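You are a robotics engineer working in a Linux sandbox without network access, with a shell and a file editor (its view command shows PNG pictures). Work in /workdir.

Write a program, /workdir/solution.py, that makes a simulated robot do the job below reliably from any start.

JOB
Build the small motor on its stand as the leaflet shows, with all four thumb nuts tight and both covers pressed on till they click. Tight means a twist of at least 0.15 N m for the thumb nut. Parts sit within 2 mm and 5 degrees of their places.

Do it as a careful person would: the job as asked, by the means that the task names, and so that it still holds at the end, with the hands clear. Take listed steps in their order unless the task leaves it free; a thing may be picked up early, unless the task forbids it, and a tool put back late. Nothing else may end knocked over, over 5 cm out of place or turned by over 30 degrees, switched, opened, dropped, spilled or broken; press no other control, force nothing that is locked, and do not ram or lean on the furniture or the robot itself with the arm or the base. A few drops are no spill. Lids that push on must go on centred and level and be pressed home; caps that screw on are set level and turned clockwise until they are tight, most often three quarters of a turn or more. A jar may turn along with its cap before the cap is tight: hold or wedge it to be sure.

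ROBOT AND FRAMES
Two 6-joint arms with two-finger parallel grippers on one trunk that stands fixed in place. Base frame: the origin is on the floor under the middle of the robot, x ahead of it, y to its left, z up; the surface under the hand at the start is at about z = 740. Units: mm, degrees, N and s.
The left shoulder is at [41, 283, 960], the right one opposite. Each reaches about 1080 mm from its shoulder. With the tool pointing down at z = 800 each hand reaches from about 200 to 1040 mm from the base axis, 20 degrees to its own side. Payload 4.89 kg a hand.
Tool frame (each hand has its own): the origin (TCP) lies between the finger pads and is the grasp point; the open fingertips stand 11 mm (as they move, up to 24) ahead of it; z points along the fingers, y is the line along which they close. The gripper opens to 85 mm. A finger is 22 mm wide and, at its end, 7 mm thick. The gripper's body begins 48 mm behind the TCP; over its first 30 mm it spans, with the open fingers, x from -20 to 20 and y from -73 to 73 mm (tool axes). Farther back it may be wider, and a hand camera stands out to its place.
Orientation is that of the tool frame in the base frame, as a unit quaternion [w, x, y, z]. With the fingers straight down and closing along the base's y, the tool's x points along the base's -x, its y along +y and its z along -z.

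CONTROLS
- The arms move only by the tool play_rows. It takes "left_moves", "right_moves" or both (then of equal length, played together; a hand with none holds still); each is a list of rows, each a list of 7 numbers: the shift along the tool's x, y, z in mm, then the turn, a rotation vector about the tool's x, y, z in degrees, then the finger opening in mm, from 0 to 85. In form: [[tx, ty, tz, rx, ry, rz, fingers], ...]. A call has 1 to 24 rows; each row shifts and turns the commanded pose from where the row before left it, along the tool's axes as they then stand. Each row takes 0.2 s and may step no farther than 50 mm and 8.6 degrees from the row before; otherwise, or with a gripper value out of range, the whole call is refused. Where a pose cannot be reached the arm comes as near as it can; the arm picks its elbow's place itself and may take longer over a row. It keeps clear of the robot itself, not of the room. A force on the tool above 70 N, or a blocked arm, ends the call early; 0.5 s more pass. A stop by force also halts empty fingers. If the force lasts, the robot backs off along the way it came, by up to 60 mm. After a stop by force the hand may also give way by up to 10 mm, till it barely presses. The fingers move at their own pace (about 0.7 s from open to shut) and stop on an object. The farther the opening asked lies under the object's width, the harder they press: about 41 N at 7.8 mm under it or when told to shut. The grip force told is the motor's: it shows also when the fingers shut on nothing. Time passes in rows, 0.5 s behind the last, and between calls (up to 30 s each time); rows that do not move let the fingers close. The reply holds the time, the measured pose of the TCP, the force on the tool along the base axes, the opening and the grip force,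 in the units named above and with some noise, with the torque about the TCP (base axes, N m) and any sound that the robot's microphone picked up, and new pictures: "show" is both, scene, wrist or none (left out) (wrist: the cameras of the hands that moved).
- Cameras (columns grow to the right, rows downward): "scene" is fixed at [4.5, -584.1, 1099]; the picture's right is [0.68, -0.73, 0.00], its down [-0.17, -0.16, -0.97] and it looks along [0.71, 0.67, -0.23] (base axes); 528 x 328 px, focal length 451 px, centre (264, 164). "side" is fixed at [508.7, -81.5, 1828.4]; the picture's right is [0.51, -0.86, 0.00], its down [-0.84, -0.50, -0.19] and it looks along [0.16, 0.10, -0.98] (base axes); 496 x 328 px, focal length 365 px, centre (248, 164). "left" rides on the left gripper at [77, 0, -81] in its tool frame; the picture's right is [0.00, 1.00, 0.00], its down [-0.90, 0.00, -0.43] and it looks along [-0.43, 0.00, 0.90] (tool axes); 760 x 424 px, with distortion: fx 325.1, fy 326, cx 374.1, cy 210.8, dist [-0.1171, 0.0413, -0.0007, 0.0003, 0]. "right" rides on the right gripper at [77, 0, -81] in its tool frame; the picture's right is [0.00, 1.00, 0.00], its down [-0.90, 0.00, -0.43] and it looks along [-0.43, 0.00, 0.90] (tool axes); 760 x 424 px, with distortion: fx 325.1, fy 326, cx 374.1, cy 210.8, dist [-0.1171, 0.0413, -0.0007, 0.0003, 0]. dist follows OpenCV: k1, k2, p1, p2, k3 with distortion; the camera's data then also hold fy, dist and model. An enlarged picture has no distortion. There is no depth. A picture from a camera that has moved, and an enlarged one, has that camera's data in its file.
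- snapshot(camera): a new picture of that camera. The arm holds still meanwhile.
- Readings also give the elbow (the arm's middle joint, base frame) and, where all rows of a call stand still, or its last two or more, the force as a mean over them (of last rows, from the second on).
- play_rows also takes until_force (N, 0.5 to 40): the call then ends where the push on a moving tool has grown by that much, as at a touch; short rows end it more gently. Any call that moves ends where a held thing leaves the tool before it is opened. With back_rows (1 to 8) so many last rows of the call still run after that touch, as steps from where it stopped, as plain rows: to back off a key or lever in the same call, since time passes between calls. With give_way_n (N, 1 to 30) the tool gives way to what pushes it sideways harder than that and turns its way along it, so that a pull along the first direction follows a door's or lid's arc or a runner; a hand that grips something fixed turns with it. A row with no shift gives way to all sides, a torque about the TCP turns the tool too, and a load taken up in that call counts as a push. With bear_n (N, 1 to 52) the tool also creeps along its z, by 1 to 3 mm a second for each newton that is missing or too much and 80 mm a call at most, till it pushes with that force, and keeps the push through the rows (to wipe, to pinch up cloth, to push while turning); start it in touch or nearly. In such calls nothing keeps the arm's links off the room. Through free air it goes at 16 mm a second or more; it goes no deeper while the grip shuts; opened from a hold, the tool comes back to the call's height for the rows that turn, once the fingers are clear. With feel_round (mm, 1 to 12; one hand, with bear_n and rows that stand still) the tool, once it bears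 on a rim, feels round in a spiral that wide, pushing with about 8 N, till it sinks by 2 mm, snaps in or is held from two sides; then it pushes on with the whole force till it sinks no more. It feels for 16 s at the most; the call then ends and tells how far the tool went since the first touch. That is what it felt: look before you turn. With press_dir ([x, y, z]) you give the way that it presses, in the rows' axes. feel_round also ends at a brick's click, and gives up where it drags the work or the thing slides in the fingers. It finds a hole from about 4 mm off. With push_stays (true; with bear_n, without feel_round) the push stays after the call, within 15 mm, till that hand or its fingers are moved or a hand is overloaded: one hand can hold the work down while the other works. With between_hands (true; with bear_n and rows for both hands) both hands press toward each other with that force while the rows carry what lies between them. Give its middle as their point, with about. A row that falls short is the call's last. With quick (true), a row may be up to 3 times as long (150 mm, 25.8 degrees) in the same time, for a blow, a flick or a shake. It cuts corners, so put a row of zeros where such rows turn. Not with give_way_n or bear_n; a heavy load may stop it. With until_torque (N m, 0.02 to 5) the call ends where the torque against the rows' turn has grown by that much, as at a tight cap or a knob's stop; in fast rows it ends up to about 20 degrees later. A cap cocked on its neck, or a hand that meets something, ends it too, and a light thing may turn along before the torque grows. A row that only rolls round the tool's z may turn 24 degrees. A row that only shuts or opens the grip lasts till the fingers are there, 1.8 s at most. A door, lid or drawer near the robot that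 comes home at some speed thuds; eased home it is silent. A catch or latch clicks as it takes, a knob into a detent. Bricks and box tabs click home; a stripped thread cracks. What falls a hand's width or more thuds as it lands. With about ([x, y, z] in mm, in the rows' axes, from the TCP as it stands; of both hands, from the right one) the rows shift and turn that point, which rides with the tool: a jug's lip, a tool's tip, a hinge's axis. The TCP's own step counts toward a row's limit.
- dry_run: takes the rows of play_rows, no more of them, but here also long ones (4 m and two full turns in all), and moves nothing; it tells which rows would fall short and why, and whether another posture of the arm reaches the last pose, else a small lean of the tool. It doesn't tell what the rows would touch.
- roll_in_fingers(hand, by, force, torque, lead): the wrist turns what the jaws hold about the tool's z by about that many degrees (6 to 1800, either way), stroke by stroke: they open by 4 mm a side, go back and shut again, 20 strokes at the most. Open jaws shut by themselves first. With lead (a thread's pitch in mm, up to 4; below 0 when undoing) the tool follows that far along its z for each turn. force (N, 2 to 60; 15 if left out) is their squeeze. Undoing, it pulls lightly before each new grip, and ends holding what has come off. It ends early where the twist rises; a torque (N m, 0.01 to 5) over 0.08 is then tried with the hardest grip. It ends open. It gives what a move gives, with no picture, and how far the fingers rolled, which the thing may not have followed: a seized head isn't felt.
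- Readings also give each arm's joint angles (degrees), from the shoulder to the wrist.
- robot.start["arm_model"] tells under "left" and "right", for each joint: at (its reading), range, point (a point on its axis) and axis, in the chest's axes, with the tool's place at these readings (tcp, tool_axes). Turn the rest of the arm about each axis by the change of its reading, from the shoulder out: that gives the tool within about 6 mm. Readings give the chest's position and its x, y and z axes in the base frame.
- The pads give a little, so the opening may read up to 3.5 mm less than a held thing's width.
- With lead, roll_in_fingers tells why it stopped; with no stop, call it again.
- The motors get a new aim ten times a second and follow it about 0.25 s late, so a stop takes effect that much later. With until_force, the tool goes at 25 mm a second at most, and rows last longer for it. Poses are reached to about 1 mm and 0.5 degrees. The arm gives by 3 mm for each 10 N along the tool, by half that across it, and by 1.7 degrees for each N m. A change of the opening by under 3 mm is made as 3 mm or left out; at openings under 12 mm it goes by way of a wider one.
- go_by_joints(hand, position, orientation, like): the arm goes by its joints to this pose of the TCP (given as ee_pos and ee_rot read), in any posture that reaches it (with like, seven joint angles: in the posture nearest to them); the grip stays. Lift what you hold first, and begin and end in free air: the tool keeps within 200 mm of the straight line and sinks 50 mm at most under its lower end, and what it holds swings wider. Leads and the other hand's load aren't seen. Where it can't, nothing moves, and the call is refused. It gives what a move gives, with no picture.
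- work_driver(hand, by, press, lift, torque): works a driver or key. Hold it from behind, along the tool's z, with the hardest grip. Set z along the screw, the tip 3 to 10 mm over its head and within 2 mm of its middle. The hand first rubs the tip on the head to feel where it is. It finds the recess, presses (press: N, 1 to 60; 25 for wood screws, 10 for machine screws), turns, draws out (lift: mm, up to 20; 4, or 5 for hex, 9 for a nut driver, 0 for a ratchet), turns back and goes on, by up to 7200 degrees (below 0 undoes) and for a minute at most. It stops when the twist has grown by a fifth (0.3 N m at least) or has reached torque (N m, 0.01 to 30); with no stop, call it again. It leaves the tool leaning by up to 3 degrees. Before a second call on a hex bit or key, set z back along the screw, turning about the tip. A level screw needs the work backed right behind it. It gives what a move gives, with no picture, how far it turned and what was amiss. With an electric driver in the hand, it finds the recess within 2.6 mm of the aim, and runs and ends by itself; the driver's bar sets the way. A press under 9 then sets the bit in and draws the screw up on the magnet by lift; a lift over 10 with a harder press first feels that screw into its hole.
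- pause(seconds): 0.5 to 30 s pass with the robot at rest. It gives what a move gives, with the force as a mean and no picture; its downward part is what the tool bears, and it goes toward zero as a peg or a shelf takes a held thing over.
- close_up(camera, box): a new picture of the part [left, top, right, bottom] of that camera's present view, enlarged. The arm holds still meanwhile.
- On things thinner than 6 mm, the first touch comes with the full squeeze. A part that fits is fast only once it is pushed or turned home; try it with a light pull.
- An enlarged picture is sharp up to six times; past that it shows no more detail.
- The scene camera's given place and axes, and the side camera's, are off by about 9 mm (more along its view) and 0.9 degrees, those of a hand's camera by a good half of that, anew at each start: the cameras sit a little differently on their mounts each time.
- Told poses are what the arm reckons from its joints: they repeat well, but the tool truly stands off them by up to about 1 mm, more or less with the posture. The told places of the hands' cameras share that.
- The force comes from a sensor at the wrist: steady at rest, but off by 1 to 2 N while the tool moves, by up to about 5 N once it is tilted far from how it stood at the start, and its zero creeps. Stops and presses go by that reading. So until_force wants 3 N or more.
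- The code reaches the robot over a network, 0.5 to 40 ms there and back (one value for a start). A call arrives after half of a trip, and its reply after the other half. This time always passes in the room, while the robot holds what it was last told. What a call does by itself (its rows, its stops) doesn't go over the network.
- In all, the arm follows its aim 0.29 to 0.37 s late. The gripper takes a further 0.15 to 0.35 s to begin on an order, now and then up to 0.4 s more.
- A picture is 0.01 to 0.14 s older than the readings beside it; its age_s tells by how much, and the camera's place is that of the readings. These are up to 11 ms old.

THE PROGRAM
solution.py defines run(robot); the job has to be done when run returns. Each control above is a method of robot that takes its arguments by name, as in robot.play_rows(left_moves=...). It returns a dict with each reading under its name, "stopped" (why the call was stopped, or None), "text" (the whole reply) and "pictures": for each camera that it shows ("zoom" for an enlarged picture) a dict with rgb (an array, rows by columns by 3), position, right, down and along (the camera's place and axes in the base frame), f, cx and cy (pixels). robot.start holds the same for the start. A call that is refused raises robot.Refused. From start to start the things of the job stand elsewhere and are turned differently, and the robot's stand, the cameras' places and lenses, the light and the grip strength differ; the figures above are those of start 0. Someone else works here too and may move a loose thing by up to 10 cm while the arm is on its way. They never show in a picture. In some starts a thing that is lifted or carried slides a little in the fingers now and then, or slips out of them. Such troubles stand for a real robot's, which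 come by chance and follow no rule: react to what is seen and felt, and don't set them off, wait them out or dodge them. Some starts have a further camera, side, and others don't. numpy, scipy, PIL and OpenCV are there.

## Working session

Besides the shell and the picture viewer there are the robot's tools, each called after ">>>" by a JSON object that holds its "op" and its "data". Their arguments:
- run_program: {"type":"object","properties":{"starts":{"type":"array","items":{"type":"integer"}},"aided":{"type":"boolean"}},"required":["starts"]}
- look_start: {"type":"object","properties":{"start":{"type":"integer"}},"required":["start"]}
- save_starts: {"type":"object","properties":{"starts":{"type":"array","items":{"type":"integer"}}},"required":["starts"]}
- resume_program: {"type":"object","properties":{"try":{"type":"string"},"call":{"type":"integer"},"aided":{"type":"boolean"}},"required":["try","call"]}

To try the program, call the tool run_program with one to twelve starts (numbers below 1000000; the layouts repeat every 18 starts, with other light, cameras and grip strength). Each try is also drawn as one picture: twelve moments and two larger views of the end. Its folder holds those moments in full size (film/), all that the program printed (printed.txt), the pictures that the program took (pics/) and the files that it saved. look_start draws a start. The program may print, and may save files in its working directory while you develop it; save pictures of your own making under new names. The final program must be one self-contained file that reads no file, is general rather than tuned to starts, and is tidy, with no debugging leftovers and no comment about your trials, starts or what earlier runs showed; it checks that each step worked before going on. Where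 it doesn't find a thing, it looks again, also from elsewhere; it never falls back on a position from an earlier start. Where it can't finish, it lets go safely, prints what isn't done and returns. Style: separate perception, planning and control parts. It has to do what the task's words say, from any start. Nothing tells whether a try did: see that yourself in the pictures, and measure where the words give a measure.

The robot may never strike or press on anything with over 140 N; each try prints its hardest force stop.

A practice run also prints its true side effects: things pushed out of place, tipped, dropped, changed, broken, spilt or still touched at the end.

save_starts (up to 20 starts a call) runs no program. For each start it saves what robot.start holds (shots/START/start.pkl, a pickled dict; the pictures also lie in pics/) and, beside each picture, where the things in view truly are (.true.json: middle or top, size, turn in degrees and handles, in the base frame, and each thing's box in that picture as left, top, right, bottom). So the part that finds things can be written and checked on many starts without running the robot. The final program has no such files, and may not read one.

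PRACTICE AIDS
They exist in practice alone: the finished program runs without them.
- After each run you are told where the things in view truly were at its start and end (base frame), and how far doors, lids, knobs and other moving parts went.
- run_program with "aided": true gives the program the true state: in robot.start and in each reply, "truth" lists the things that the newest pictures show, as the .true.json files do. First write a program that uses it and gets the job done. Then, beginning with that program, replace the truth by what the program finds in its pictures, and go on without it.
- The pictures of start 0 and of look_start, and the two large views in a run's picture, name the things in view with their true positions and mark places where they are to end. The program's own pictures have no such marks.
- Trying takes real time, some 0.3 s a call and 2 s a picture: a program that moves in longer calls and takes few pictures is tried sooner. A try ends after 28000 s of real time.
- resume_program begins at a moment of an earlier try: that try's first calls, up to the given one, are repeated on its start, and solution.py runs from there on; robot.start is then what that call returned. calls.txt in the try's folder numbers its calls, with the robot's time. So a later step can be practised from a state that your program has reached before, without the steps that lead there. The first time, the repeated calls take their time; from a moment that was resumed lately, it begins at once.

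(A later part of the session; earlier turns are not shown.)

```bash
cd /workdir; ls; du -sh runs; wc -l dev/src/*
```

```text
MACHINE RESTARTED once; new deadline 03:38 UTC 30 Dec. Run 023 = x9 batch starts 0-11
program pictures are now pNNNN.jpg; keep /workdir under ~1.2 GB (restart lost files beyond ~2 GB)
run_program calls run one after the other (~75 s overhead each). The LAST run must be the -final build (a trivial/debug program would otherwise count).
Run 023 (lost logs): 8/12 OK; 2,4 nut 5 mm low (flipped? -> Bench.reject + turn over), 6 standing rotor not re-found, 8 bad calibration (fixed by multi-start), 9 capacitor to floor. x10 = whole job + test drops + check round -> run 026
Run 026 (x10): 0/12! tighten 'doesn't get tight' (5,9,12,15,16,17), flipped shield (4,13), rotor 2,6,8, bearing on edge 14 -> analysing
dev
pics
runs
shots
solution.py
start0
v
841M	runs
   221 dev/src/10_geometry.py
   221 dev/src/20_models.py
   229 dev/src/30_vision.py
   273 dev/src/35_detect.py
   142 dev/src/36_fallen.py
   344 dev/src/40_planning.py
   157 dev/src/45_rescue.py
   230 dev/src/50_control.py
   289 dev/src/60_scout.py
   319 dev/src/70_build.py
  2425 total
```

```bash
cd /workdir; cat dev/src/70_build.py
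```

```text
# =================================================================================================
# The job: building the motor
# =================================================================================================

NUDGES = [(0, 0), (0, 0), (0.8, 0), (-0.8, 0), (0, 0.8), (0, -0.8)]  # aims tried in turn for a part that catches
NUT_SEATS = [seat for seat in SEATS if seat.kind is NUT]
NUT_TRAVEL = 4.75  # from the start of its thread to where a nut bears
ROUNDS = [(0.12, 12.5), (0.25, 5.0)]  # the nuts are tightened crosswise: N m, and degrees a row
MOST_MOVES = 24  # of parts, to fill one seat


class Builder(Scout):
    def __init__(self, robot):
        super().__init__(robot)
        self.mishaps = (Trouble, robot.Refused, ValueError)
        self.chance = np.random.default_rng(0)
        self.moves = 0  # made for the seat at hand
        self.to_do = []  # (what it is, how often it is tried, the step, its details)
        for seat in SEATS:
            self.to_do.append((f"fit the {seat.kind.name}", 12, self.fill, (seat,)))
            if seat is NUT_SEATS[-1]:
                self.to_do += [("tighten the thumb nuts", 8, self.tighten, (nut, twist, step))
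                               for twist, step in ROUNDS for nut in NUT_SEATS]

    # ---- taking a part and putting it down

    def close_in(self, plan):
        """Brings the open fingers down round a part, looking at it on the way; returns its pose."""
        grip, kind = plan.grip, plan.part.kind
        arm = self.hover(grip.side, grip.over(plan.source), grip.opening)
        pose = plan.source.raised(arm.level - TABLE_Z)
        for margin, reach, least in ((30, 5.0, 0.4), (12, 2.0, 0.3)):
            if arm.faces(pose.apply(kind.middle)):
                view = among(arm.look_at(hull(kind, pose), margin), self.bench.obstacles(plan.part))
                fit = fit_on_bench([view], kind, pose, reach)
                note(" on bench", fit.pose, fit.support, fit.count)
                if fit.support < (least if plan.part.stands else 0.7 * least):
                    raise Trouble("it isn't where it was")
                pose = fit.pose
            if arm.above(grip.over(pose)) > 3:
                arm.descend(grip.over(pose), max(75 - kind.height, 20))
        if grip.opening - grip.width < 8:
            arm.settle(grip.over(pose))
        arm.move(grip.tool(pose), step=5, rest=0, until_force=6)
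        return pose

    def pick(self, plan):
        grip, kind, bench = plan.grip, plan.part.kind, self.bench
        note("plan", kind, "FITS" if plan.fits else "LAYS", grip.side, "lean", grip.lean, "width", grip.width, "depth", grip.depth, "tilt", plan.source.tilt, plan.goal.tilt, grip.tool(plan.source), grip.tool(plan.goal), plan.cost)
        try:
            pose, arm = self.close_in(plan), self.arm
            arm.set_opening(0)
            note(" shut", arm.width, arm.force, arm.tool.p - grip.tool(pose).p)
            if abs(arm.width - grip.width) > 3.5:
                arm.set_opening(grip.opening)
                raise Trouble("the fingers missed it")
        except Trouble:
            bench.letdowns.append(plan.part.middle)
            raise
        finally:
            bench.loose.remove(plan.part)
        held = arm.tool.inverse() @ pose
        held = kind.around(held.apply(kind.middle) * (1, 0, 1), squared(held.R, 1, kind in BOXES))
        spread = (1, 0.3, 0.4, 0, 0, 1.5 * bool(kind.period)) if plan.part.stands else (1.2, 0.3, 1.2, 0, 1, 0)
        fit = fit_in_hand(arm.look_at(hull(kind, arm.tool @ held), 10), kind, held, grip.pivot, spread)
        note(" gripped", fit.values, fit.support, fit.count)
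        grip.held = fit.pose
        arm.load = Load(kind, grip, pose, fit.pose, fit.support)

    def carry(self, goal):
        """Lifts the load over all that stands about and brings it above the goal."""
        arm, grip = self.arm, self.arm.load.grip
        arm.move(grip.aloft(arm.tool @ grip.held), grip.aloft(goal), step=30)
        return self.see_load()

    def let_go(self):
        self.arm.set_opening(self.arm.width + 8)
        self.arm.rise()

    def set_down(self, goal):
        """Lays the load on the bench; if it has been turned over on the way, looks how it lies now."""
        arm, load, bench = self.arm, self.arm.load, self.bench
        self.carry(goal)
        goal = laid(load.grip, goal.R, vec(*goal.apply(load.kind.middle)[:2], arm.level))
        tool, middle = load.grip.tool(goal), goal.apply(load.kind.middle)
        try:
            arm.descend(tool.raised(6), 70)
            arm.lower(12, 1.5, 4)
            note(" set down", arm.tool.p - tool.p, arm.force)
            if arm.above(tool) > 4:
                raise Trouble("something was in the way")
        except Trouble:
            bench.letdowns.append(middle)
            raise
        self.let_go()
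        if max(goal.tilt, load.source.tilt) < 1:
            bench.loose.append(Part(load.kind, upright((*goal.p[:2], TABLE_Z), goal.yaw), 1.0))
        elif not self.inspect(load.kind, middle, up=goal.R[:, 2] + UP / 3 if load.kind is NUT else UP):
            self.seek(middle)

    def put_away(self):
        """Frees the hand: lays the load down at a free place, or else where it came from."""
        load, bench = self.arm.load, self.bench
        goal = plan_laying(load.grip, load.source.R, self.arm.tool @ load.grip.held, bench.stand, bench.obstacles(),
                           lambda pose: not bench.letdowns_near(pose.p, 50))
        self.set_down(goal or load.source)

    # ---- bringing a part to its seat

    def put_in(self, seat, yaw):
        """Brings the load to its seat and feels it home; returns False for a nut that slides past its thread."""
        arm, grip, stand = self.arm, self.arm.load.grip, self.arm.stand
        slid = self.carry(seat.pose(stand, yaw))
        for attempt, nudge in enumerate(NUDGES):
            if slid and stance_cost(grip, seat.pose(self.bench.stand, yaw).raised(seat.rest), self.bench.obstacles(),
                                    min(grip.width + 8, 85), least=0.5) is None:
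                raise Trouble("it has slid in the fingers")
            if attempt == 0:
                stand = self.see_motor(stand)
            arm.descend(grip.tool(seat.pose(stand, yaw)).raised(seat.entry + 10), 25)
            slid = self.see_load(thorough=attempt > 0)
            stand = self.see_motor(stand)
            tool = grip.tool(seat.pose(stand, yaw)).shifted((*nudge, 0))
            checkpoint(self, "over " + seat.kind.name)
            arm.move(tool.raised(seat.entry + 2.5), step=6, rest=0, until_force=6)
            arm.settle(tool.raised(seat.entry + 2.5))
            note(" above", arm.tool.p - tool.p, arm.force)
            home = arm.slide_home(tool, seat, feel_round=seat.firm and attempt > 0)
            if home or (seat.kind is NUT and arm.above(tool) < seat.rest):
                return home
            arm.shift(UP * (seat.entry + 10 - arm.above(tool)), 8)
        raise Trouble("it doesn't go home")

    def move_part(self, seat):
        """Moves one part: into the seat, or to the bench where that has to be done first."""
        bench = self.bench
        plan = plan_move(seat, bench, lambda: self.chance.random() * 2 * np.clip(self.moves - 3, 0, 6))
        if plan is None:
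            part = bench.likeliest(seat.kind)[0]
            bench.loose.remove(part)
            bench.letdowns.append(part.middle)
            self.seek(part.middle)
            return
        self.pick(plan)
        if plan.fits:
            home = self.put_in(seat, plan.goal.yaw - seat.pose(bench.stand).yaw)
            bench.fitted.append(seat)
            self.let_go()
            checkpoint(self, "let go " + seat.kind.name)
            if home:
                self.verify(seat)
            else:
                note("REJECT nut")
                bench.reject(seat)
        else:
            self.set_down(plan.goal)

    def place(self, seat):
        bench = self.bench
        while seat not in bench.fitted:
            self.moves += 1
            checkpoint(self, "move " + seat.kind.name)
            if self.moves > MOST_MOVES:
                raise Stuck(f"the {seat.kind.name} can't be brought to its place")
            if bench.likeliest(seat.kind):
                self.move_part(seat)
            else:
                self.seek(self.arm.tool.p, patience=6, least=0.35)
                if seat not in bench.fitted and not bench.likeliest(seat.kind):
                    raise Stuck(f"the {seat.kind.name} isn't to be found")

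    # ---- pressing and screwing

    def press_on(self, seat, limit):
        """Presses on a part's top with shut fingers; returns how far above its place it went."""
        bench = self.bench
        plan = plan_press(seat.pose(bench.stand).raised(seat.kind.height), self.sides(), bench.obstacles(seat))
        if plan is None:
            raise Trouble("no hand can press on it")
        grip, top = plan
        arm = self.hover(grip.side, grip.tool(top).raised(8), 0.0)
        tool = grip.tool(top.shifted(self.see_motor(arm.stand).p - bench.stand.p))
        arm.descend(tool.raised(seat.rest + 6), 15)
        height = arm.press(limit).p[2] - tool.p[2]
        note(" pressed to", height)
        arm.rise()
        return height

    def press_lid(self):
        """One finger presses the lid on while the other holds the loose end shield down."""
        plan = plan_lid_press(self.bench.stand, self.sides())
        if plan is None:
            raise Trouble("no hand can press on it")
        side, yaw, lean = plan
        stand = self.arms[side].stand
        tool = lid_press_pose(stand, yaw, lean)
        arm = self.hover(side, tool, 85.0)
        arm.descend(tool.raised(10), 15)
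        arm.press(66, stand.apply(0.66 * LID_POINT + 0.34 * RIM_POINT))
        arm.rise()
        note(" shield", fit_motor(arm.look_at(stand.apply(MOTOR_BOUNDS), 8), self.bench.fitted, stand, (3, 1, 2, 1, 4, 1)))

    def snap_on(self, seat):
        snaps = sum(arm.snaps for arm in self.arms.values())
        if seat.kind is LID:
            self.press_lid()
        else:
            self.press_on(seat, 55)
        height = self.see_seated(seat)
        if sum(arm.snaps for arm in self.arms.values()) == snaps and (height is None or height > 0.8):
            raise Trouble("it didn't click")

    def over_nut(self, seat):
        """Brings open fingers round a nut, at the beginning of their swing."""
        bench = self.bench
        stroke = plan_stroke(seat.pose(bench.stand).p, self.sides(), bench.obstacles(seat))
        if stroke is None:
            raise Trouble("no hand can turn it")
        note(" stroke", stroke.grip.side, stroke.grip.lean, stroke.first, stroke.last)
        grip, stand = stroke.grip, self.arms[stroke.grip.side].stand
        arm = self.hover(grip.side, grip.tool(upright(seat.pose(stand).p, stroke.first)).raised(12), grip.width + 9)
        place = seat.pose(self.see_motor(stand))
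        tool = grip.tool(upright(place.p, stroke.first))
        arm.descend(tool, 14)
        arm.settle(tool, 0.3, 8)
        return stroke, place

    def run_down(self, seat):
        """Turns a nut down till it nearly bears; one that bore alone would tip the end shield."""
        (stroke, place), gap = self.over_nut(seat), NUT_TRAVEL
        for _ in range(3):
            bears = self.arm.screw(stroke, 360 * (gap - 0.5) / PITCH, 24.0, 0.12)
            seen = nut_gap(self.arm.look_at(hull(NUT, place.raised(1)), 8), place)
            if bears or seen is None or seen < 1.0:
                break
            gap = min(seen, NUT_TRAVEL)
        self.arm.rise()
        if seen is not None and seen > 1.8:
            raise Trouble("it doesn't run down its thread")

    def tighten(self, seat, twist, step):
        if seat not in self.bench.fitted:
            self.fill(seat)
        stroke, place = self.over_nut(seat)
        tight = self.arm.screw(stroke, 360 * (NUT_TRAVEL + 1.5) / PITCH, step, twist)
        note(" gap", nut_gap(self.arm.look_at(hull(NUT, place), 8), place))
        self.arm.rise()
        if not tight:
            self.bench.reject(seat)
            raise Trouble("it doesn't get tight")

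    # ---- the whole job

    def fill(self, seat):
        """Brings a part to its seat and does what it needs there."""
        if seat in self.bench.fitted:
            self.look_from(self.arm.side, seat.middle(self.bench.stand), 980)
            self.verify(seat)
        self.place(seat)
        if seat.kind in (LID, COVER):
            self.snap_on(seat)
        elif seat.kind is NUT:
            self.run_down(seat)
        elif seat.kind is BEARING and not seat.firm and self.press_on(seat, 15) > 2:
            raise Trouble("it sticks")

    def recover(self):
        """After a trouble: frees the hand and looks at how things now stand."""
        spot = self.arm.tool.p
        if self.arm.load:
            self.put_away()
        elif self.arm.opening < self.arm.width:
            self.let_go()
        self.seek(spot)

    def persist(self, tries, step, *details):
        """Does a step, and again after a trouble."""
        self.moves, self.bench.letdowns = 0, []
        for attempt in range(tries):
            try:
                if attempt:
                    self.recover()
                return step(*details)
            except self.mishaps as mishap:
                note("TROUBLE", details[0].kind, mishap, "at", self.arm.tool.p, "" if isinstance(mishap, Trouble) else traceback.format_exc())
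                checkpoint(self, "trouble")
                trouble = mishap
        raise Stuck(trouble)

    def build(self):
        self.get_ready()
        checkpoint(self, "ready")
        while self.to_do:
            _, tries, step, details = self.to_do[0]
            self.persist(tries, step, *details)
            checkpoint(self, "done " + self.to_do[0][0])
            self.to_do.pop(0)

    def withdraw(self):
        """Lays down what the hand may hold and takes both hands out of the way."""
        for _ in range(3):
            with contextlib.suppress(*self.mishaps):
                if self.arm.load:
                    self.put_away()
                for arm in self.arms.values():
                    self.park(arm)
                return


def run(robot):
    builder = Builder(robot)
    try:
        builder.build()
        print("The motor is built.")
    except (Stuck, *builder.mishaps) as trouble:
        print(f"Stopped: {trouble}. Not done: {', '.join(dict.fromkeys(step[0] for step in builder.to_do))}.")
    builder.withdraw()
```

```bash
cd /workdir; cat dev/src/50_control.py
```

```text
# =================================================================================================
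# Control: one arm with its gripper and camera
# =================================================================================================

STILL = np.zeros(6)


class Trouble(Exception):
    """A step went wrong in a way that may be put right."""


class Stuck(Exception):
    """The job can't go on."""


@dataclass
class Load:
    """A part in the fingers."""
    kind: Kind
    grip: Grip
    source: Pose  # where it was taken from
    gripped: Pose  # its pose in the tool frame when it was gripped, or when it last slid
    support: float  # how well its edges matched the picture then


class Arm:
    def __init__(self, robot, side):
        self.robot, self.side = robot, side
        self.lens = robot.start["pictures"][side]
        self.mount = Pose()  # the camera's true pose against its told one
        self.bias = np.zeros(3)  # the TCP as the camera's data tell it, against the arm's reading
        self.stand = None  # the stand as this arm sees it
        self.load = None
        self.snaps = 0  # how many snaps were heard
        self.chance = np.random.default_rng(0)
        self.take(robot.start)
        self.opening = min(self.width, 85.0)
        self.view(self.lens)

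    def take(self, reply):
        w, x, y, z = reply[f"{self.side}_ee_rot"]
        self.reading = Pose(reply[f"{self.side}_ee_pos"], Rotation.from_quat([x, y, z, w]).as_matrix())
        self.force = vec(*reply[f"{self.side}_ft_force"])
        self.torque = vec(*reply[f"{self.side}_wrist_torque"])
        self.width = reply[f"{self.side}_width"]
        self.snaps += any(sound in reply["text"].partition("heard:")[2] for sound in ("snap", "click"))
        return reply

    @property
    def tool(self):
        return self.reading.shifted(self.bias)

    @property
    def level(self):
        """The bench top's height as this arm sees it."""
        return self.stand.p[2] - STAND_HEIGHT

    def above(self, tool):
        return self.tool.p[2] - tool.p[2]

    # ---- moving

    def play(self, rows, **options):
        """Plays rows of shift, turn and perhaps opening; returns why they were stopped, or None."""
        for first in range(0, len(rows), 24):
            moves = [[float(v) for v in (*row, self.opening)[:7]] for row in rows[first:first + 24]]
            stopped = self.take(self.robot.play_rows(**{f"{self.side}_moves": moves}, **options))["stopped"]
            if self.load and (self.width < self.load.grip.width - 6 or "left the tool" in (stopped or "")):
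                self.load = None
                raise Trouble("it slipped out of the fingers")
            if stopped:
                return stopped
        return None

    def wait(self, rows=2, **options):
        return self.play([STILL] * rows, **options)

    def move(self, *targets, step=45.0, rest=1, **options):
        """Moves the tool through free air straight from target to target, by at most step mm a row."""
        here, rows = self.tool, []
        for target in targets:
            distance = np.linalg.norm(target.p - here.p)
            for pose in way(self.side, here, target, lambda swing: int(max(distance / step, swing / 8.4)) + 1):
                rows.append(row_between(here, pose))
                here = pose
        stopped = self.play(rows + [STILL] * rest, **options)
        if stopped and np.linalg.norm(self.tool.p - here.p) > 2.5:
            raise Trouble("something was in the way")

    def shift(self, shift, step=45.0, **options):
        """Shifts the commanded pose along the base axes, whatever the tool bears against."""
        count = int(np.linalg.norm(shift) / step) + 1
        return self.play([np.concatenate([self.tool.R.T @ shift / count, np.zeros(3)])] * count, **options)

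    def descend(self, target, clear):
        """Goes down to a target, and feels its way over the last so many mm."""
        if self.above(target) > clear + 10:
            self.move(target.raised(clear), step=30, rest=0)
        self.move(target, step=5, until_force=8)

    def rise(self):
        if self.tool.p[2] < HOVER_Z - 3:
            self.shift(UP * (HOVER_Z - self.tool.p[2]), 30)

    def settle(self, target, within=0.35, tries=6):
        """The joints move in small steps, so the tool is nudged until it happens to stand close enough."""
        for k in range(tries):
            miss = target.p - self.tool.p
            twist = turn_vector(self.tool.R.T @ target.R)
            if np.linalg.norm(miss) > 6 or np.linalg.norm(twist) > 4:
                raise Trouble("the arm doesn't get there")
            if np.hypot(*miss[:2]) < within and abs(miss[2]) < 1.0 and np.linalg.norm(twist) < 0.4:
                return
            gain, dither = (1.0, 0.0) if k == 0 else (0.6, 0.06)
            twist = gain * twist + dither * self.chance.normal(size=3)
            self.play([np.concatenate([gain * self.tool.R.T @ miss, twist])])

    def set_opening(self, opening, rest=0):
        self.opening, self.load = float(np.clip(opening, 0, 85)), None
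        self.wait(1 + rest)

    # ---- working by feel

    def lower(self, distance, step, force):
        """Goes straight down; returns whether it met something with that force."""
        return self.shift(-UP * distance, step, until_force=force) is not None

    def slide_home(self, tool, seat, feel_round):
        """Lowers the load from over its seat's entry, pushing a little harder where it catches; is it home?"""
        forces = list(seat.pushes)
        floor = seat.rest - (5 if seat.firm else 0)
        for height, step in ((max(seat.entry - 3, floor), 1.5), (seat.rest + 3, 4.0), (floor, 1.5)):
            while self.above(tool) > height + 0.8 and self.lower(self.above(tool) - height, step, forces[0]):
                note("   touch", forces[0], self.tool.p - tool.p, self.force)
                if self.above(tool) < seat.rest + seat.slack:
                    return self.above(tool) > seat.rest - 3
                if len(forces) > 1:
                    forces.pop(0)
                elif feel_round:
                    feel_round = False
                    self.wait(3, bear_n=8, feel_round=3, press_dir=[float(v) for v in -self.tool.R[2]])
                    note("   felt round", self.tool.p - tool.p, self.force)
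                else:
                    return False
            note("   stage", height, self.tool.p - tool.p, self.force)
        return seat.rest - 3 < self.above(tool) < seat.rest + seat.slack

    def press(self, limit, through=None):
        """Presses straight down, harder step by step, till something snaps or the push has reached the limit.

        Where two fingertips bear apart, the hand rolls so that their push goes through the given point.
        """
        free_force, free_torque, snaps, steps = self.force, self.torque, self.snaps, [STILL]
        R = self.tool.R
        self.lower(18, 1.5, 4)
        for _ in range(16):
            force, torque = self.force - free_force, self.torque - free_torque
            note("   press", force, torque, self.tool.p, self.snaps - snaps)
            if self.snaps > snaps or force[2] > limit - 2:
                break
            push = UP * min(max(force[2], 0) + 11, limit)
            roll = 0.0 if through is None else 1.6 * (torque - np.cross(through - self.tool.p, push) / 1000) @ R[:, 0]
            steps.append(vec(*R.T @ ((force - push) * (0.12, 0.12, 0.36)), np.clip(roll, -2, 2), 0, 0))
            self.play(steps[-1:])
        lowest = self.tool
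        self.play([-np.sum(steps, 0) / 3] * 3)
        return lowest

    def screw(self, stroke, angle, step, twist):
        """Turns a nut clockwise with a light grip, swing by swing; returns whether it withstood so many N m."""
        shut, wide = stroke.grip.width - 3.5, self.opening
        for swing in stroke.swings(angle, step):
            free = self.torque[2]
            self.set_opening(shut)
            if abs(self.width - stroke.grip.width) > 3:
                self.set_opening(wide)
                raise Trouble("the fingers missed it")
            stopped = self.play(stroke.rows(swing, step), until_torque=twist)
            note("   swing", swing, "yaw", hand_yaw(self.tool.R), stopped and stopped[:14], self.force, self.torque, self.width)
            if stopped:
                firm = any(self.twist_on(stroke) - free > 0.8 * twist for _ in range(6))
                self.set_opening(wide)
                return firm
            self.opening = wide
            self.play([STILL] + stroke.rows(-swing, 24.0))
        return False

    def twist_on(self, stroke):
        """Turns a little farther and tells the twist that then stays."""
        self.play(stroke.rows(3.0, 3.0))
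        note("   on", self.force, self.torque)
        return self.torque[2]

    # ---- looking

    def view(self, picture):
        view = View(picture, self.mount)
        view.tool = view.told @ CAMERA_MOUNT.inverse()
        view.screens = [(Shape([], hand_solids(self.width)[:8]), view.tool)]
        self.bias = view.tool.p - self.reading.p
        return view

    def snapshot(self):
        return self.view(self.robot.snapshot(camera=self.side)["pictures"][self.side])

    def close_up(self, box):
        return self.view(self.robot.close_up(camera=self.side, box=[int(v) for v in box])["pictures"]["zoom"])

    def overview(self):
        return self.close_up((140, 0, 620, 268))

    def present_view(self):
        """The camera as it now stands, without a new picture."""
        view = View(self.lens)
        view.pose = self.tool @ CAMERA_MOUNT @ self.mount
        return view

    def faces(self, point):
        view = self.present_view()
        return view.shows(view.project(point), 15)

    def look_at(self, points, margin=6.0):
        """An enlarged picture that shows these points and so many mm around them."""
        view = self.present_view()
        pixels, size = view.project(points), vec(*view.rgb.shape[1::-1])
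        low, high = pixels.min(0), pixels.max(0)
        share = np.clip(((high - low + 2 * margin * view.scale(np.mean(points, 0))) / size).max(), 1 / 5.5, 0.95)
        corner = np.clip((low + high - share * size) / 2, 0, size - share * size)
        return self.close_up([*corner, *(corner + share * size)])
```

```bash
cd /workdir; cat dev/src/60_scout.py
```

```text
# =================================================================================================
# The job: what is known of the bench
# =================================================================================================

class Bench:
    def __init__(self):
        self.stand = self.leaflet = self.post = None
        self.loose = []
        self.fitted = []  # the seats that have their parts
        self.letdowns = []  # the points that were looked at or reached for in vain

    def motor(self, stand, without=None):
        return [(STAND, stand)] + [(seat.kind.shape, seat.pose(stand)) for seat in self.fitted if seat is not without]

    def fixtures(self, without=None):
        things = self.motor(self.stand, without) if self.stand else []
        if self.leaflet:
            things += [(LEAFLET_SHEET, self.leaflet @ LEAFLET_FRONT), (LEAFLET_FLOOR, self.leaflet)]
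        return things + ([(POST.shape, self.post)] if self.post else [])

    def obstacles(self, without=None):
        return self.fixtures(without) + [(part.kind.shape, part.pose) for part in self.loose if part is not without]

    def wanted(self, kind):
        return kind.count - sum(seat.kind is kind for seat in self.fitted)

    def likeliest(self, kind):
        """The loose parts of a kind, no more of them than there can be."""
        return sorted((part for part in self.loose if part.kind is kind), key=lambda p: -p.score)[:self.wanted(kind)]

    def missing(self):
        return [kind for kind in KINDS if len(self.likeliest(kind)) < self.wanted(kind)]

    def next_seat(self):
        return first_of(seat for seat in SEATS if seat not in self.fitted)

    def letdowns_near(self, point, radius):
        return sum(np.linalg.norm((other - point)[:2]) < radius for other in self.letdowns)

    def forget(self, view):
        """Forgets the parts that a wide picture shows to have gone."""
        view = among(view, self.fixtures())
        colours = colour_map(view)
        self.loose = [part for part in self.loose if not has_gone(view, colours, part)]

    def survey(self, view):
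        """Takes in a wide picture of the bench as it is at first, with all parts upright."""
        self.forget(view)
        for seen in detect(among(view, self.fixtures()), KINDS + [POST] * (self.post is None)):
            known = [p for p in self.loose if np.linalg.norm((p.pose.p - seen.pose.p)[:2]) < 6 + p.kind.radius / 2]
            if seen.kind is POST:
                self.post = seen.pose
            elif all(seen.score > part.score for part in known):
                self.loose = [part for part in self.loose if part not in known] + [seen]

    def clues(self, view):
        """(kind, middle) for each place in a wide picture where a missing part may be."""
        self.forget(view)
        things = self.fixtures() + [(kind.shape, part.pose) for kind in KINDS for part in self.likeliest(kind)]
        standing = [(part.kind, part.middle) for part in detect(among(view, things), self.missing())]
        return standing + [(kind, middle) for kind in self.missing() for middle in strays(view, things, kind)[:3]]

    def add(self, part):
        """Takes in a part that has been seen closely; it may lie in the seat that is to be filled next."""
        seat = self.next_seat()
        if seat.kind is part.kind and seat.holds(part.pose, self.stand):
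            self.fitted.append(seat)
        else:
            self.loose.append(part)

    def reject(self, seat):
        """A nut that sits on its rod without the thread taking it is upside down, and counts as loose again."""
        self.fitted.remove(seat)
        self.loose.append(Part(NUT, upended(NUT, seat.pose(self.stand)), 1.0))


# =================================================================================================
# The job: getting about and looking
# =================================================================================================

LOOKOUTS = [(-30, 140, 35), (-30, -140, -35), (-30, -420, 35), (-30, 420, -35), (-220, -150, 0), (-220, 150, 0),
            (130, -280, -35), (130, 280, 35), (-220, -440, -35), (-220, 440, 35), (130, -520, 0), (130, 520, 0),
            (-20, 200, -80), (-20, -200, 80), (-100, 0, 0), (-60, -700, -20), (-60, 700, 20)]  # x, y from the stand; yaw
AXES = np.vstack([np.eye(3), -np.eye(3)])


class Scout:
    """Takes the empty hands about, and keeps what is known of the bench up to date with their cameras."""

    def __init__(self, robot):
        self.arms = {side: Arm(robot, side) for side in SIDES}
        self.arm = self.arms["left"]  # the one at work
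        self.bench = Bench()

    def go(self, arm, target):
        """Rises and goes to a pose at a safe height, by the front of the bench if the straight way isn't clear."""
        arm.rise()
        if passable(arm.side, arm.tool, target, 85.0, self.bench.fixtures()):
            arm.move(target)
        else:
            arm.move(Pose((640, (arm.tool.p[1] + target.p[1]) / 2, 1000), hand_down()), target)

    def park(self, arm):
        home = Pose((560, 640 * SIDES[arm.side], 1000), hand_down())
        if np.linalg.norm(arm.tool.p - home.p) > 30:
            self.go(arm, home)

    def travel(self, side, target, opening=85.0):
        """Sets a hand to work at a pose at a safe height, with the other one out of the way."""
        for other in self.arms.values():
            if other.side != side:
                self.park(other)
        self.arm = self.arms[side]
        self.arm.rise()
        self.arm.opening = opening
        self.go(self.arm, target)
        return self.arm

    def hover(self, side, tool, opening):
        return self.travel(side, tool.raised(max(HOVER_Z - tool.p[2], 15)), opening)

    def look_from(self, side, spot, height, yaw=0.0):
        """Brings a hand as near to this place as it may go."""
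        place, shoulder = vec(*spot[:2], height), vec(60, 420 * SIDES[side], height)
        for back, lean in itertools.product(range(0, 600, 20), (0.0, 8.0)):
            tool = Pose(place + back * unit(shoulder - place), hand_down(yaw, lean))
            if reaches(side, tool, 10) and clearance(side, tool, 85, self.bench.fixtures()) > 20:
                return self.travel(side, tool)
        raise Trouble("there is no place to look from")

    def sides(self, spot=None):
        """The handier hand first: the one on a spot's side of the bench, else the one at work."""
        aside = 0 if spot is None else spot[1] - self.bench.stand.p[1]
        handier = self.arm.side if abs(aside) < 160 else "left" if aside > 0 else "right"
        return sorted(SIDES, key=lambda side: side != handier)

    def look_round(self, spot, yaw=0.0):
        return self.look_from(self.sides(spot)[0], spot, 1030, yaw).overview()

    def lookouts(self):
        return [(self.bench.stand.p + (x, y, 0), yaw) for x, y, yaw in LOOKOUTS]

    # ---- getting to know the bench

    def find_stand(self):
        found = [find_stand(arm.view(arm.lens)) for arm in self.arms.values()]
        for spot in [(720, 100), (800, -50), (800, 250), (600, 100)]:
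            if max(score for score, _ in found) < 0.85:
                found.append(find_stand(self.travel("left", Pose((*spot, 1060), hand_down(0, 8))).snapshot()))
        score, stand = max(found, key=lambda f: f[0])
        note("stand", score, stand)
        if score < 0.7:
            raise Stuck("the stand isn't to be seen")
        return stand

    def calibrate(self, arm):
        """Finds how the camera truly sits on the hand, from its own pads and the stand; and so the stand."""
        pads, views, guess = [], [], self.bench.stand
        for opening in (85.0, 12.0):
            if abs(arm.width - opening) > 1:
                arm.set_opening(opening, rest=2)
            view = arm.close_up((190, 205, 570, 417))
            view.screens = []
            pads.append((view, pad_shape(arm.width)))
        arm.mount = fit_mount(pads)
        for yaw in (30 * SIDES[arm.side], -30 * SIDES[arm.side]):
            self.look_from(arm.side, guess.p + (10, 0, 0), 950, yaw)
            if not views:
                guess = locate_stand(arm.look_at(guess.apply(MOTOR_BOUNDS), 40), guess)
            views.append(arm.look_at(guess.apply(MOTOR_BOUNDS), 8))
        support, arm.mount, arm.stand = fit_mount_and_stand(pads, views, arm.mount, guess)
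        note("joint", arm.side, arm.mount, support, arm.stand)
        return support

    def get_ready(self):
        """Finds the stand, the cameras' true places, the leaflet and the loose parts."""
        bench, views = self.bench, []
        bench.stand = self.find_stand()
        for side, dy in (("right", -270), ("left", 290)):
            own = [self.look_from(side, bench.stand.p + (dx, dy, 0), 1060).overview() for dx in (-130, 70)]
            if not any(self.calibrate(self.arm) > least for least in (0.75, 0.7, 0.55)):
                raise Stuck("the stand isn't seen clearly")
            for view in own:
                view.pose = view.told @ self.arm.mount
            bench.stand, views = self.arm.stand.raised(TABLE_Z - self.arm.level), views + own
        views.append(self.look_from("left", bench.stand.p + (70, 0, 0), 1060).overview())
        bench.leaflet = find_leaflet(self.arm.snapshot(), bench.stand)[1]
        note("leaflet", bench.stand.local(bench.leaflet.p), bench.leaflet.yaw)
        views.append(self.look_from("left", bench.stand.p + (-130, 0, 0), 1060).overview())
        for view in reversed(views):
            bench.survey(view)
        for spot, yaw in self.lookouts()[:8]:
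            if bench.missing():
                bench.survey(self.look_round(spot, yaw))
        note("post", bench.post, "parts", [(p.kind, p.pose.p[:2].round(), p.score) for p in bench.loose])
        if bench.missing():
            self.seek(bench.stand.p)

    # ---- finding a part again

    def inspect(self, kind, point, least=0.45, up=UP):
        """Looks at a point from several sides; returns whether a part of this kind was found to lie there."""
        bench, seat = self.bench, self.bench.next_seat()
        others = [part for part in bench.loose if np.linalg.norm(part.middle - point) > 10]
        things = bench.fixtures() + [(part.kind.shape, part.pose) for part in others]
        posts = {side: [plan_view(side, point, 8 + kind.bulk / 2, bearings, things) for bearings in BEARINGS]
                 for side in self.sides(point)}
        side = min(posts, key=lambda s: posts[s].count(None))
        box = point + 0.9 * kind.bulk * AXES
        views = [self.travel(side, tool).look_at(box, 10) for tool in filter(None, posts[side])]
        if len(views) < 2:
            views.append(self.look_from(side, point, point[2] + 200).look_at(box, 10))
        seated = seat.pose(self.arm.stand).raised(seat.rest / 2)
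        guesses = [seated] * bool(seat.kind is kind and np.linalg.norm(seated.apply(kind.middle) - point) < 25)
        fit = fit_fallen([among(view, things) for view in views], kind, point, guesses)
        note(" inspected", kind, point, len(views), "views", fit and (fit.pose, fit.pose.tilt, fit.support, fit.count, shows_its_colour(views, kind, fit.pose)))
        if fit is None or fit.support < least - 0.1 * (kind is ROTOR) or not shows_its_colour(views, kind, fit.pose):
            bench.letdowns.append(point)
            return False
        bench.loose = others
        pose = at_rest(kind, fit.pose.shifted(bench.stand.p - self.arm.stand.p), bench.stand, up)
        bench.add(Part(kind, pose, 1.0))
        note("  ->", "seated" if seat in bench.fitted else (bench.loose[-1].pose, bench.loose[-1].pose.tilt, bench.loose[-1].stands))
        return True

    def seek(self, spot, patience=3, least=0.45):
        """Looks round a spot, and then from one place after another till every part is accounted for."""
        bench, seat = self.bench, self.bench.next_seat()
        lookouts = sorted(self.lookouts(), key=lambda lookout: np.linalg.norm((lookout[0] - spot)[:2]))
        for number, (place, yaw) in enumerate([(spot, 0.0)] + lookouts):
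            clues = bench.clues(self.look_round(place, yaw))
            note("looked", place[:2], "missing", bench.missing(), "clues", [(k, p.round()) for k, p in clues])
            if number == 4 and seat:
                clues.append((seat.kind, seat.middle(bench.stand)))
            for kind, point in clues:
                if kind in bench.missing() and bench.letdowns_near(point, 15) < patience:
                    self.inspect(kind, point, least)
            if not bench.missing():
                return

    # ---- close looks

    def see_motor(self, otherwise):
        """The stand's frame as the front end shield now lies in it, seen from where the hand is."""
        arm = self.arm
        view = arm.look_at(arm.stand.apply(MOTOR_BOUNDS), 8)
        if arm.load:
            view = among(view, [(arm.load.kind.shape, view.tool @ arm.load.grip.held)])
        fit = fit_motor(view, self.bench.fitted, arm.stand, (1, 1, 0.5, 0, 0, 0.3))
        note(" motor", fit.values, fit.support, fit.count)
        return fit.pose if fit.count > 100 and fit.support > 0.5 else otherwise

    def see_load(self, thorough=False):
        """Finds the held part's pose in the fingers anew; returns whether it has slid or swung there."""
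        arm, load = self.arm, self.arm.load
        view = arm.look_at(hull(load.kind, arm.tool @ load.gripped), 10)
        spread = (0.5, 0.3, 0.3, 0.3, 0.3, 1.0 * bool(load.kind.period))
        fit = fit_in_hand(view, load.kind, load.gripped, load.grip.pivot, spread)
        note(" load", fit.values, fit.support, fit.count)
        load.grip.held = fit.pose
        if thorough or fit.support < 0.8 * load.support or np.linalg.norm(fit.values[:3]) > 0.8:
            wide = search_in_hand(view, load.kind, load.gripped, load.grip.pivot)
            note(" load, wide", load.gripped.inverse() @ wide.pose, wide.support, wide.count, has_slid(view, load.kind, load.gripped, wide.pose))
            if wide.support > fit.support + 0.08 and has_slid(view, load.kind, load.gripped, wide.pose):
                load.grip.held, load.gripped, load.support = wide.pose, wide.pose, wide.support
                return True
        return False

    def see_seated(self, seat):
        """How far above its place a part stands on the motor; None if it isn't seen there."""
        stand = self.see_motor(self.arm.stand)
        place = seat.pose(stand)
        view = among(self.arm.look_at(hull(seat.kind, place), 12), self.bench.motor(stand, without=seat))
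        fit = fit_seated(view, seat.kind, place, seat.entry)
        note(" seated", fit.pose.p - place.p, fit.values[5], fit.support, fit.count)
        return fit.pose.p[2] - place.p[2] if fit.support > 0.48 else None

    def verify(self, seat):
        """Looks whether a part lies in its seat; if it is found to lie otherwise, it counts as loose again."""
        bench, height = self.bench, self.see_seated(seat)
        if height is None or not seat.allows(height):
            note("DOUBT", seat.kind)
            bench.fitted.remove(seat)
            if not self.inspect(seat.kind, seat.middle(bench.stand)):
                self.seek(seat.middle(bench.stand))
            if seat not in bench.fitted and seat.kind in bench.missing():
                bench.fitted.append(seat)
```

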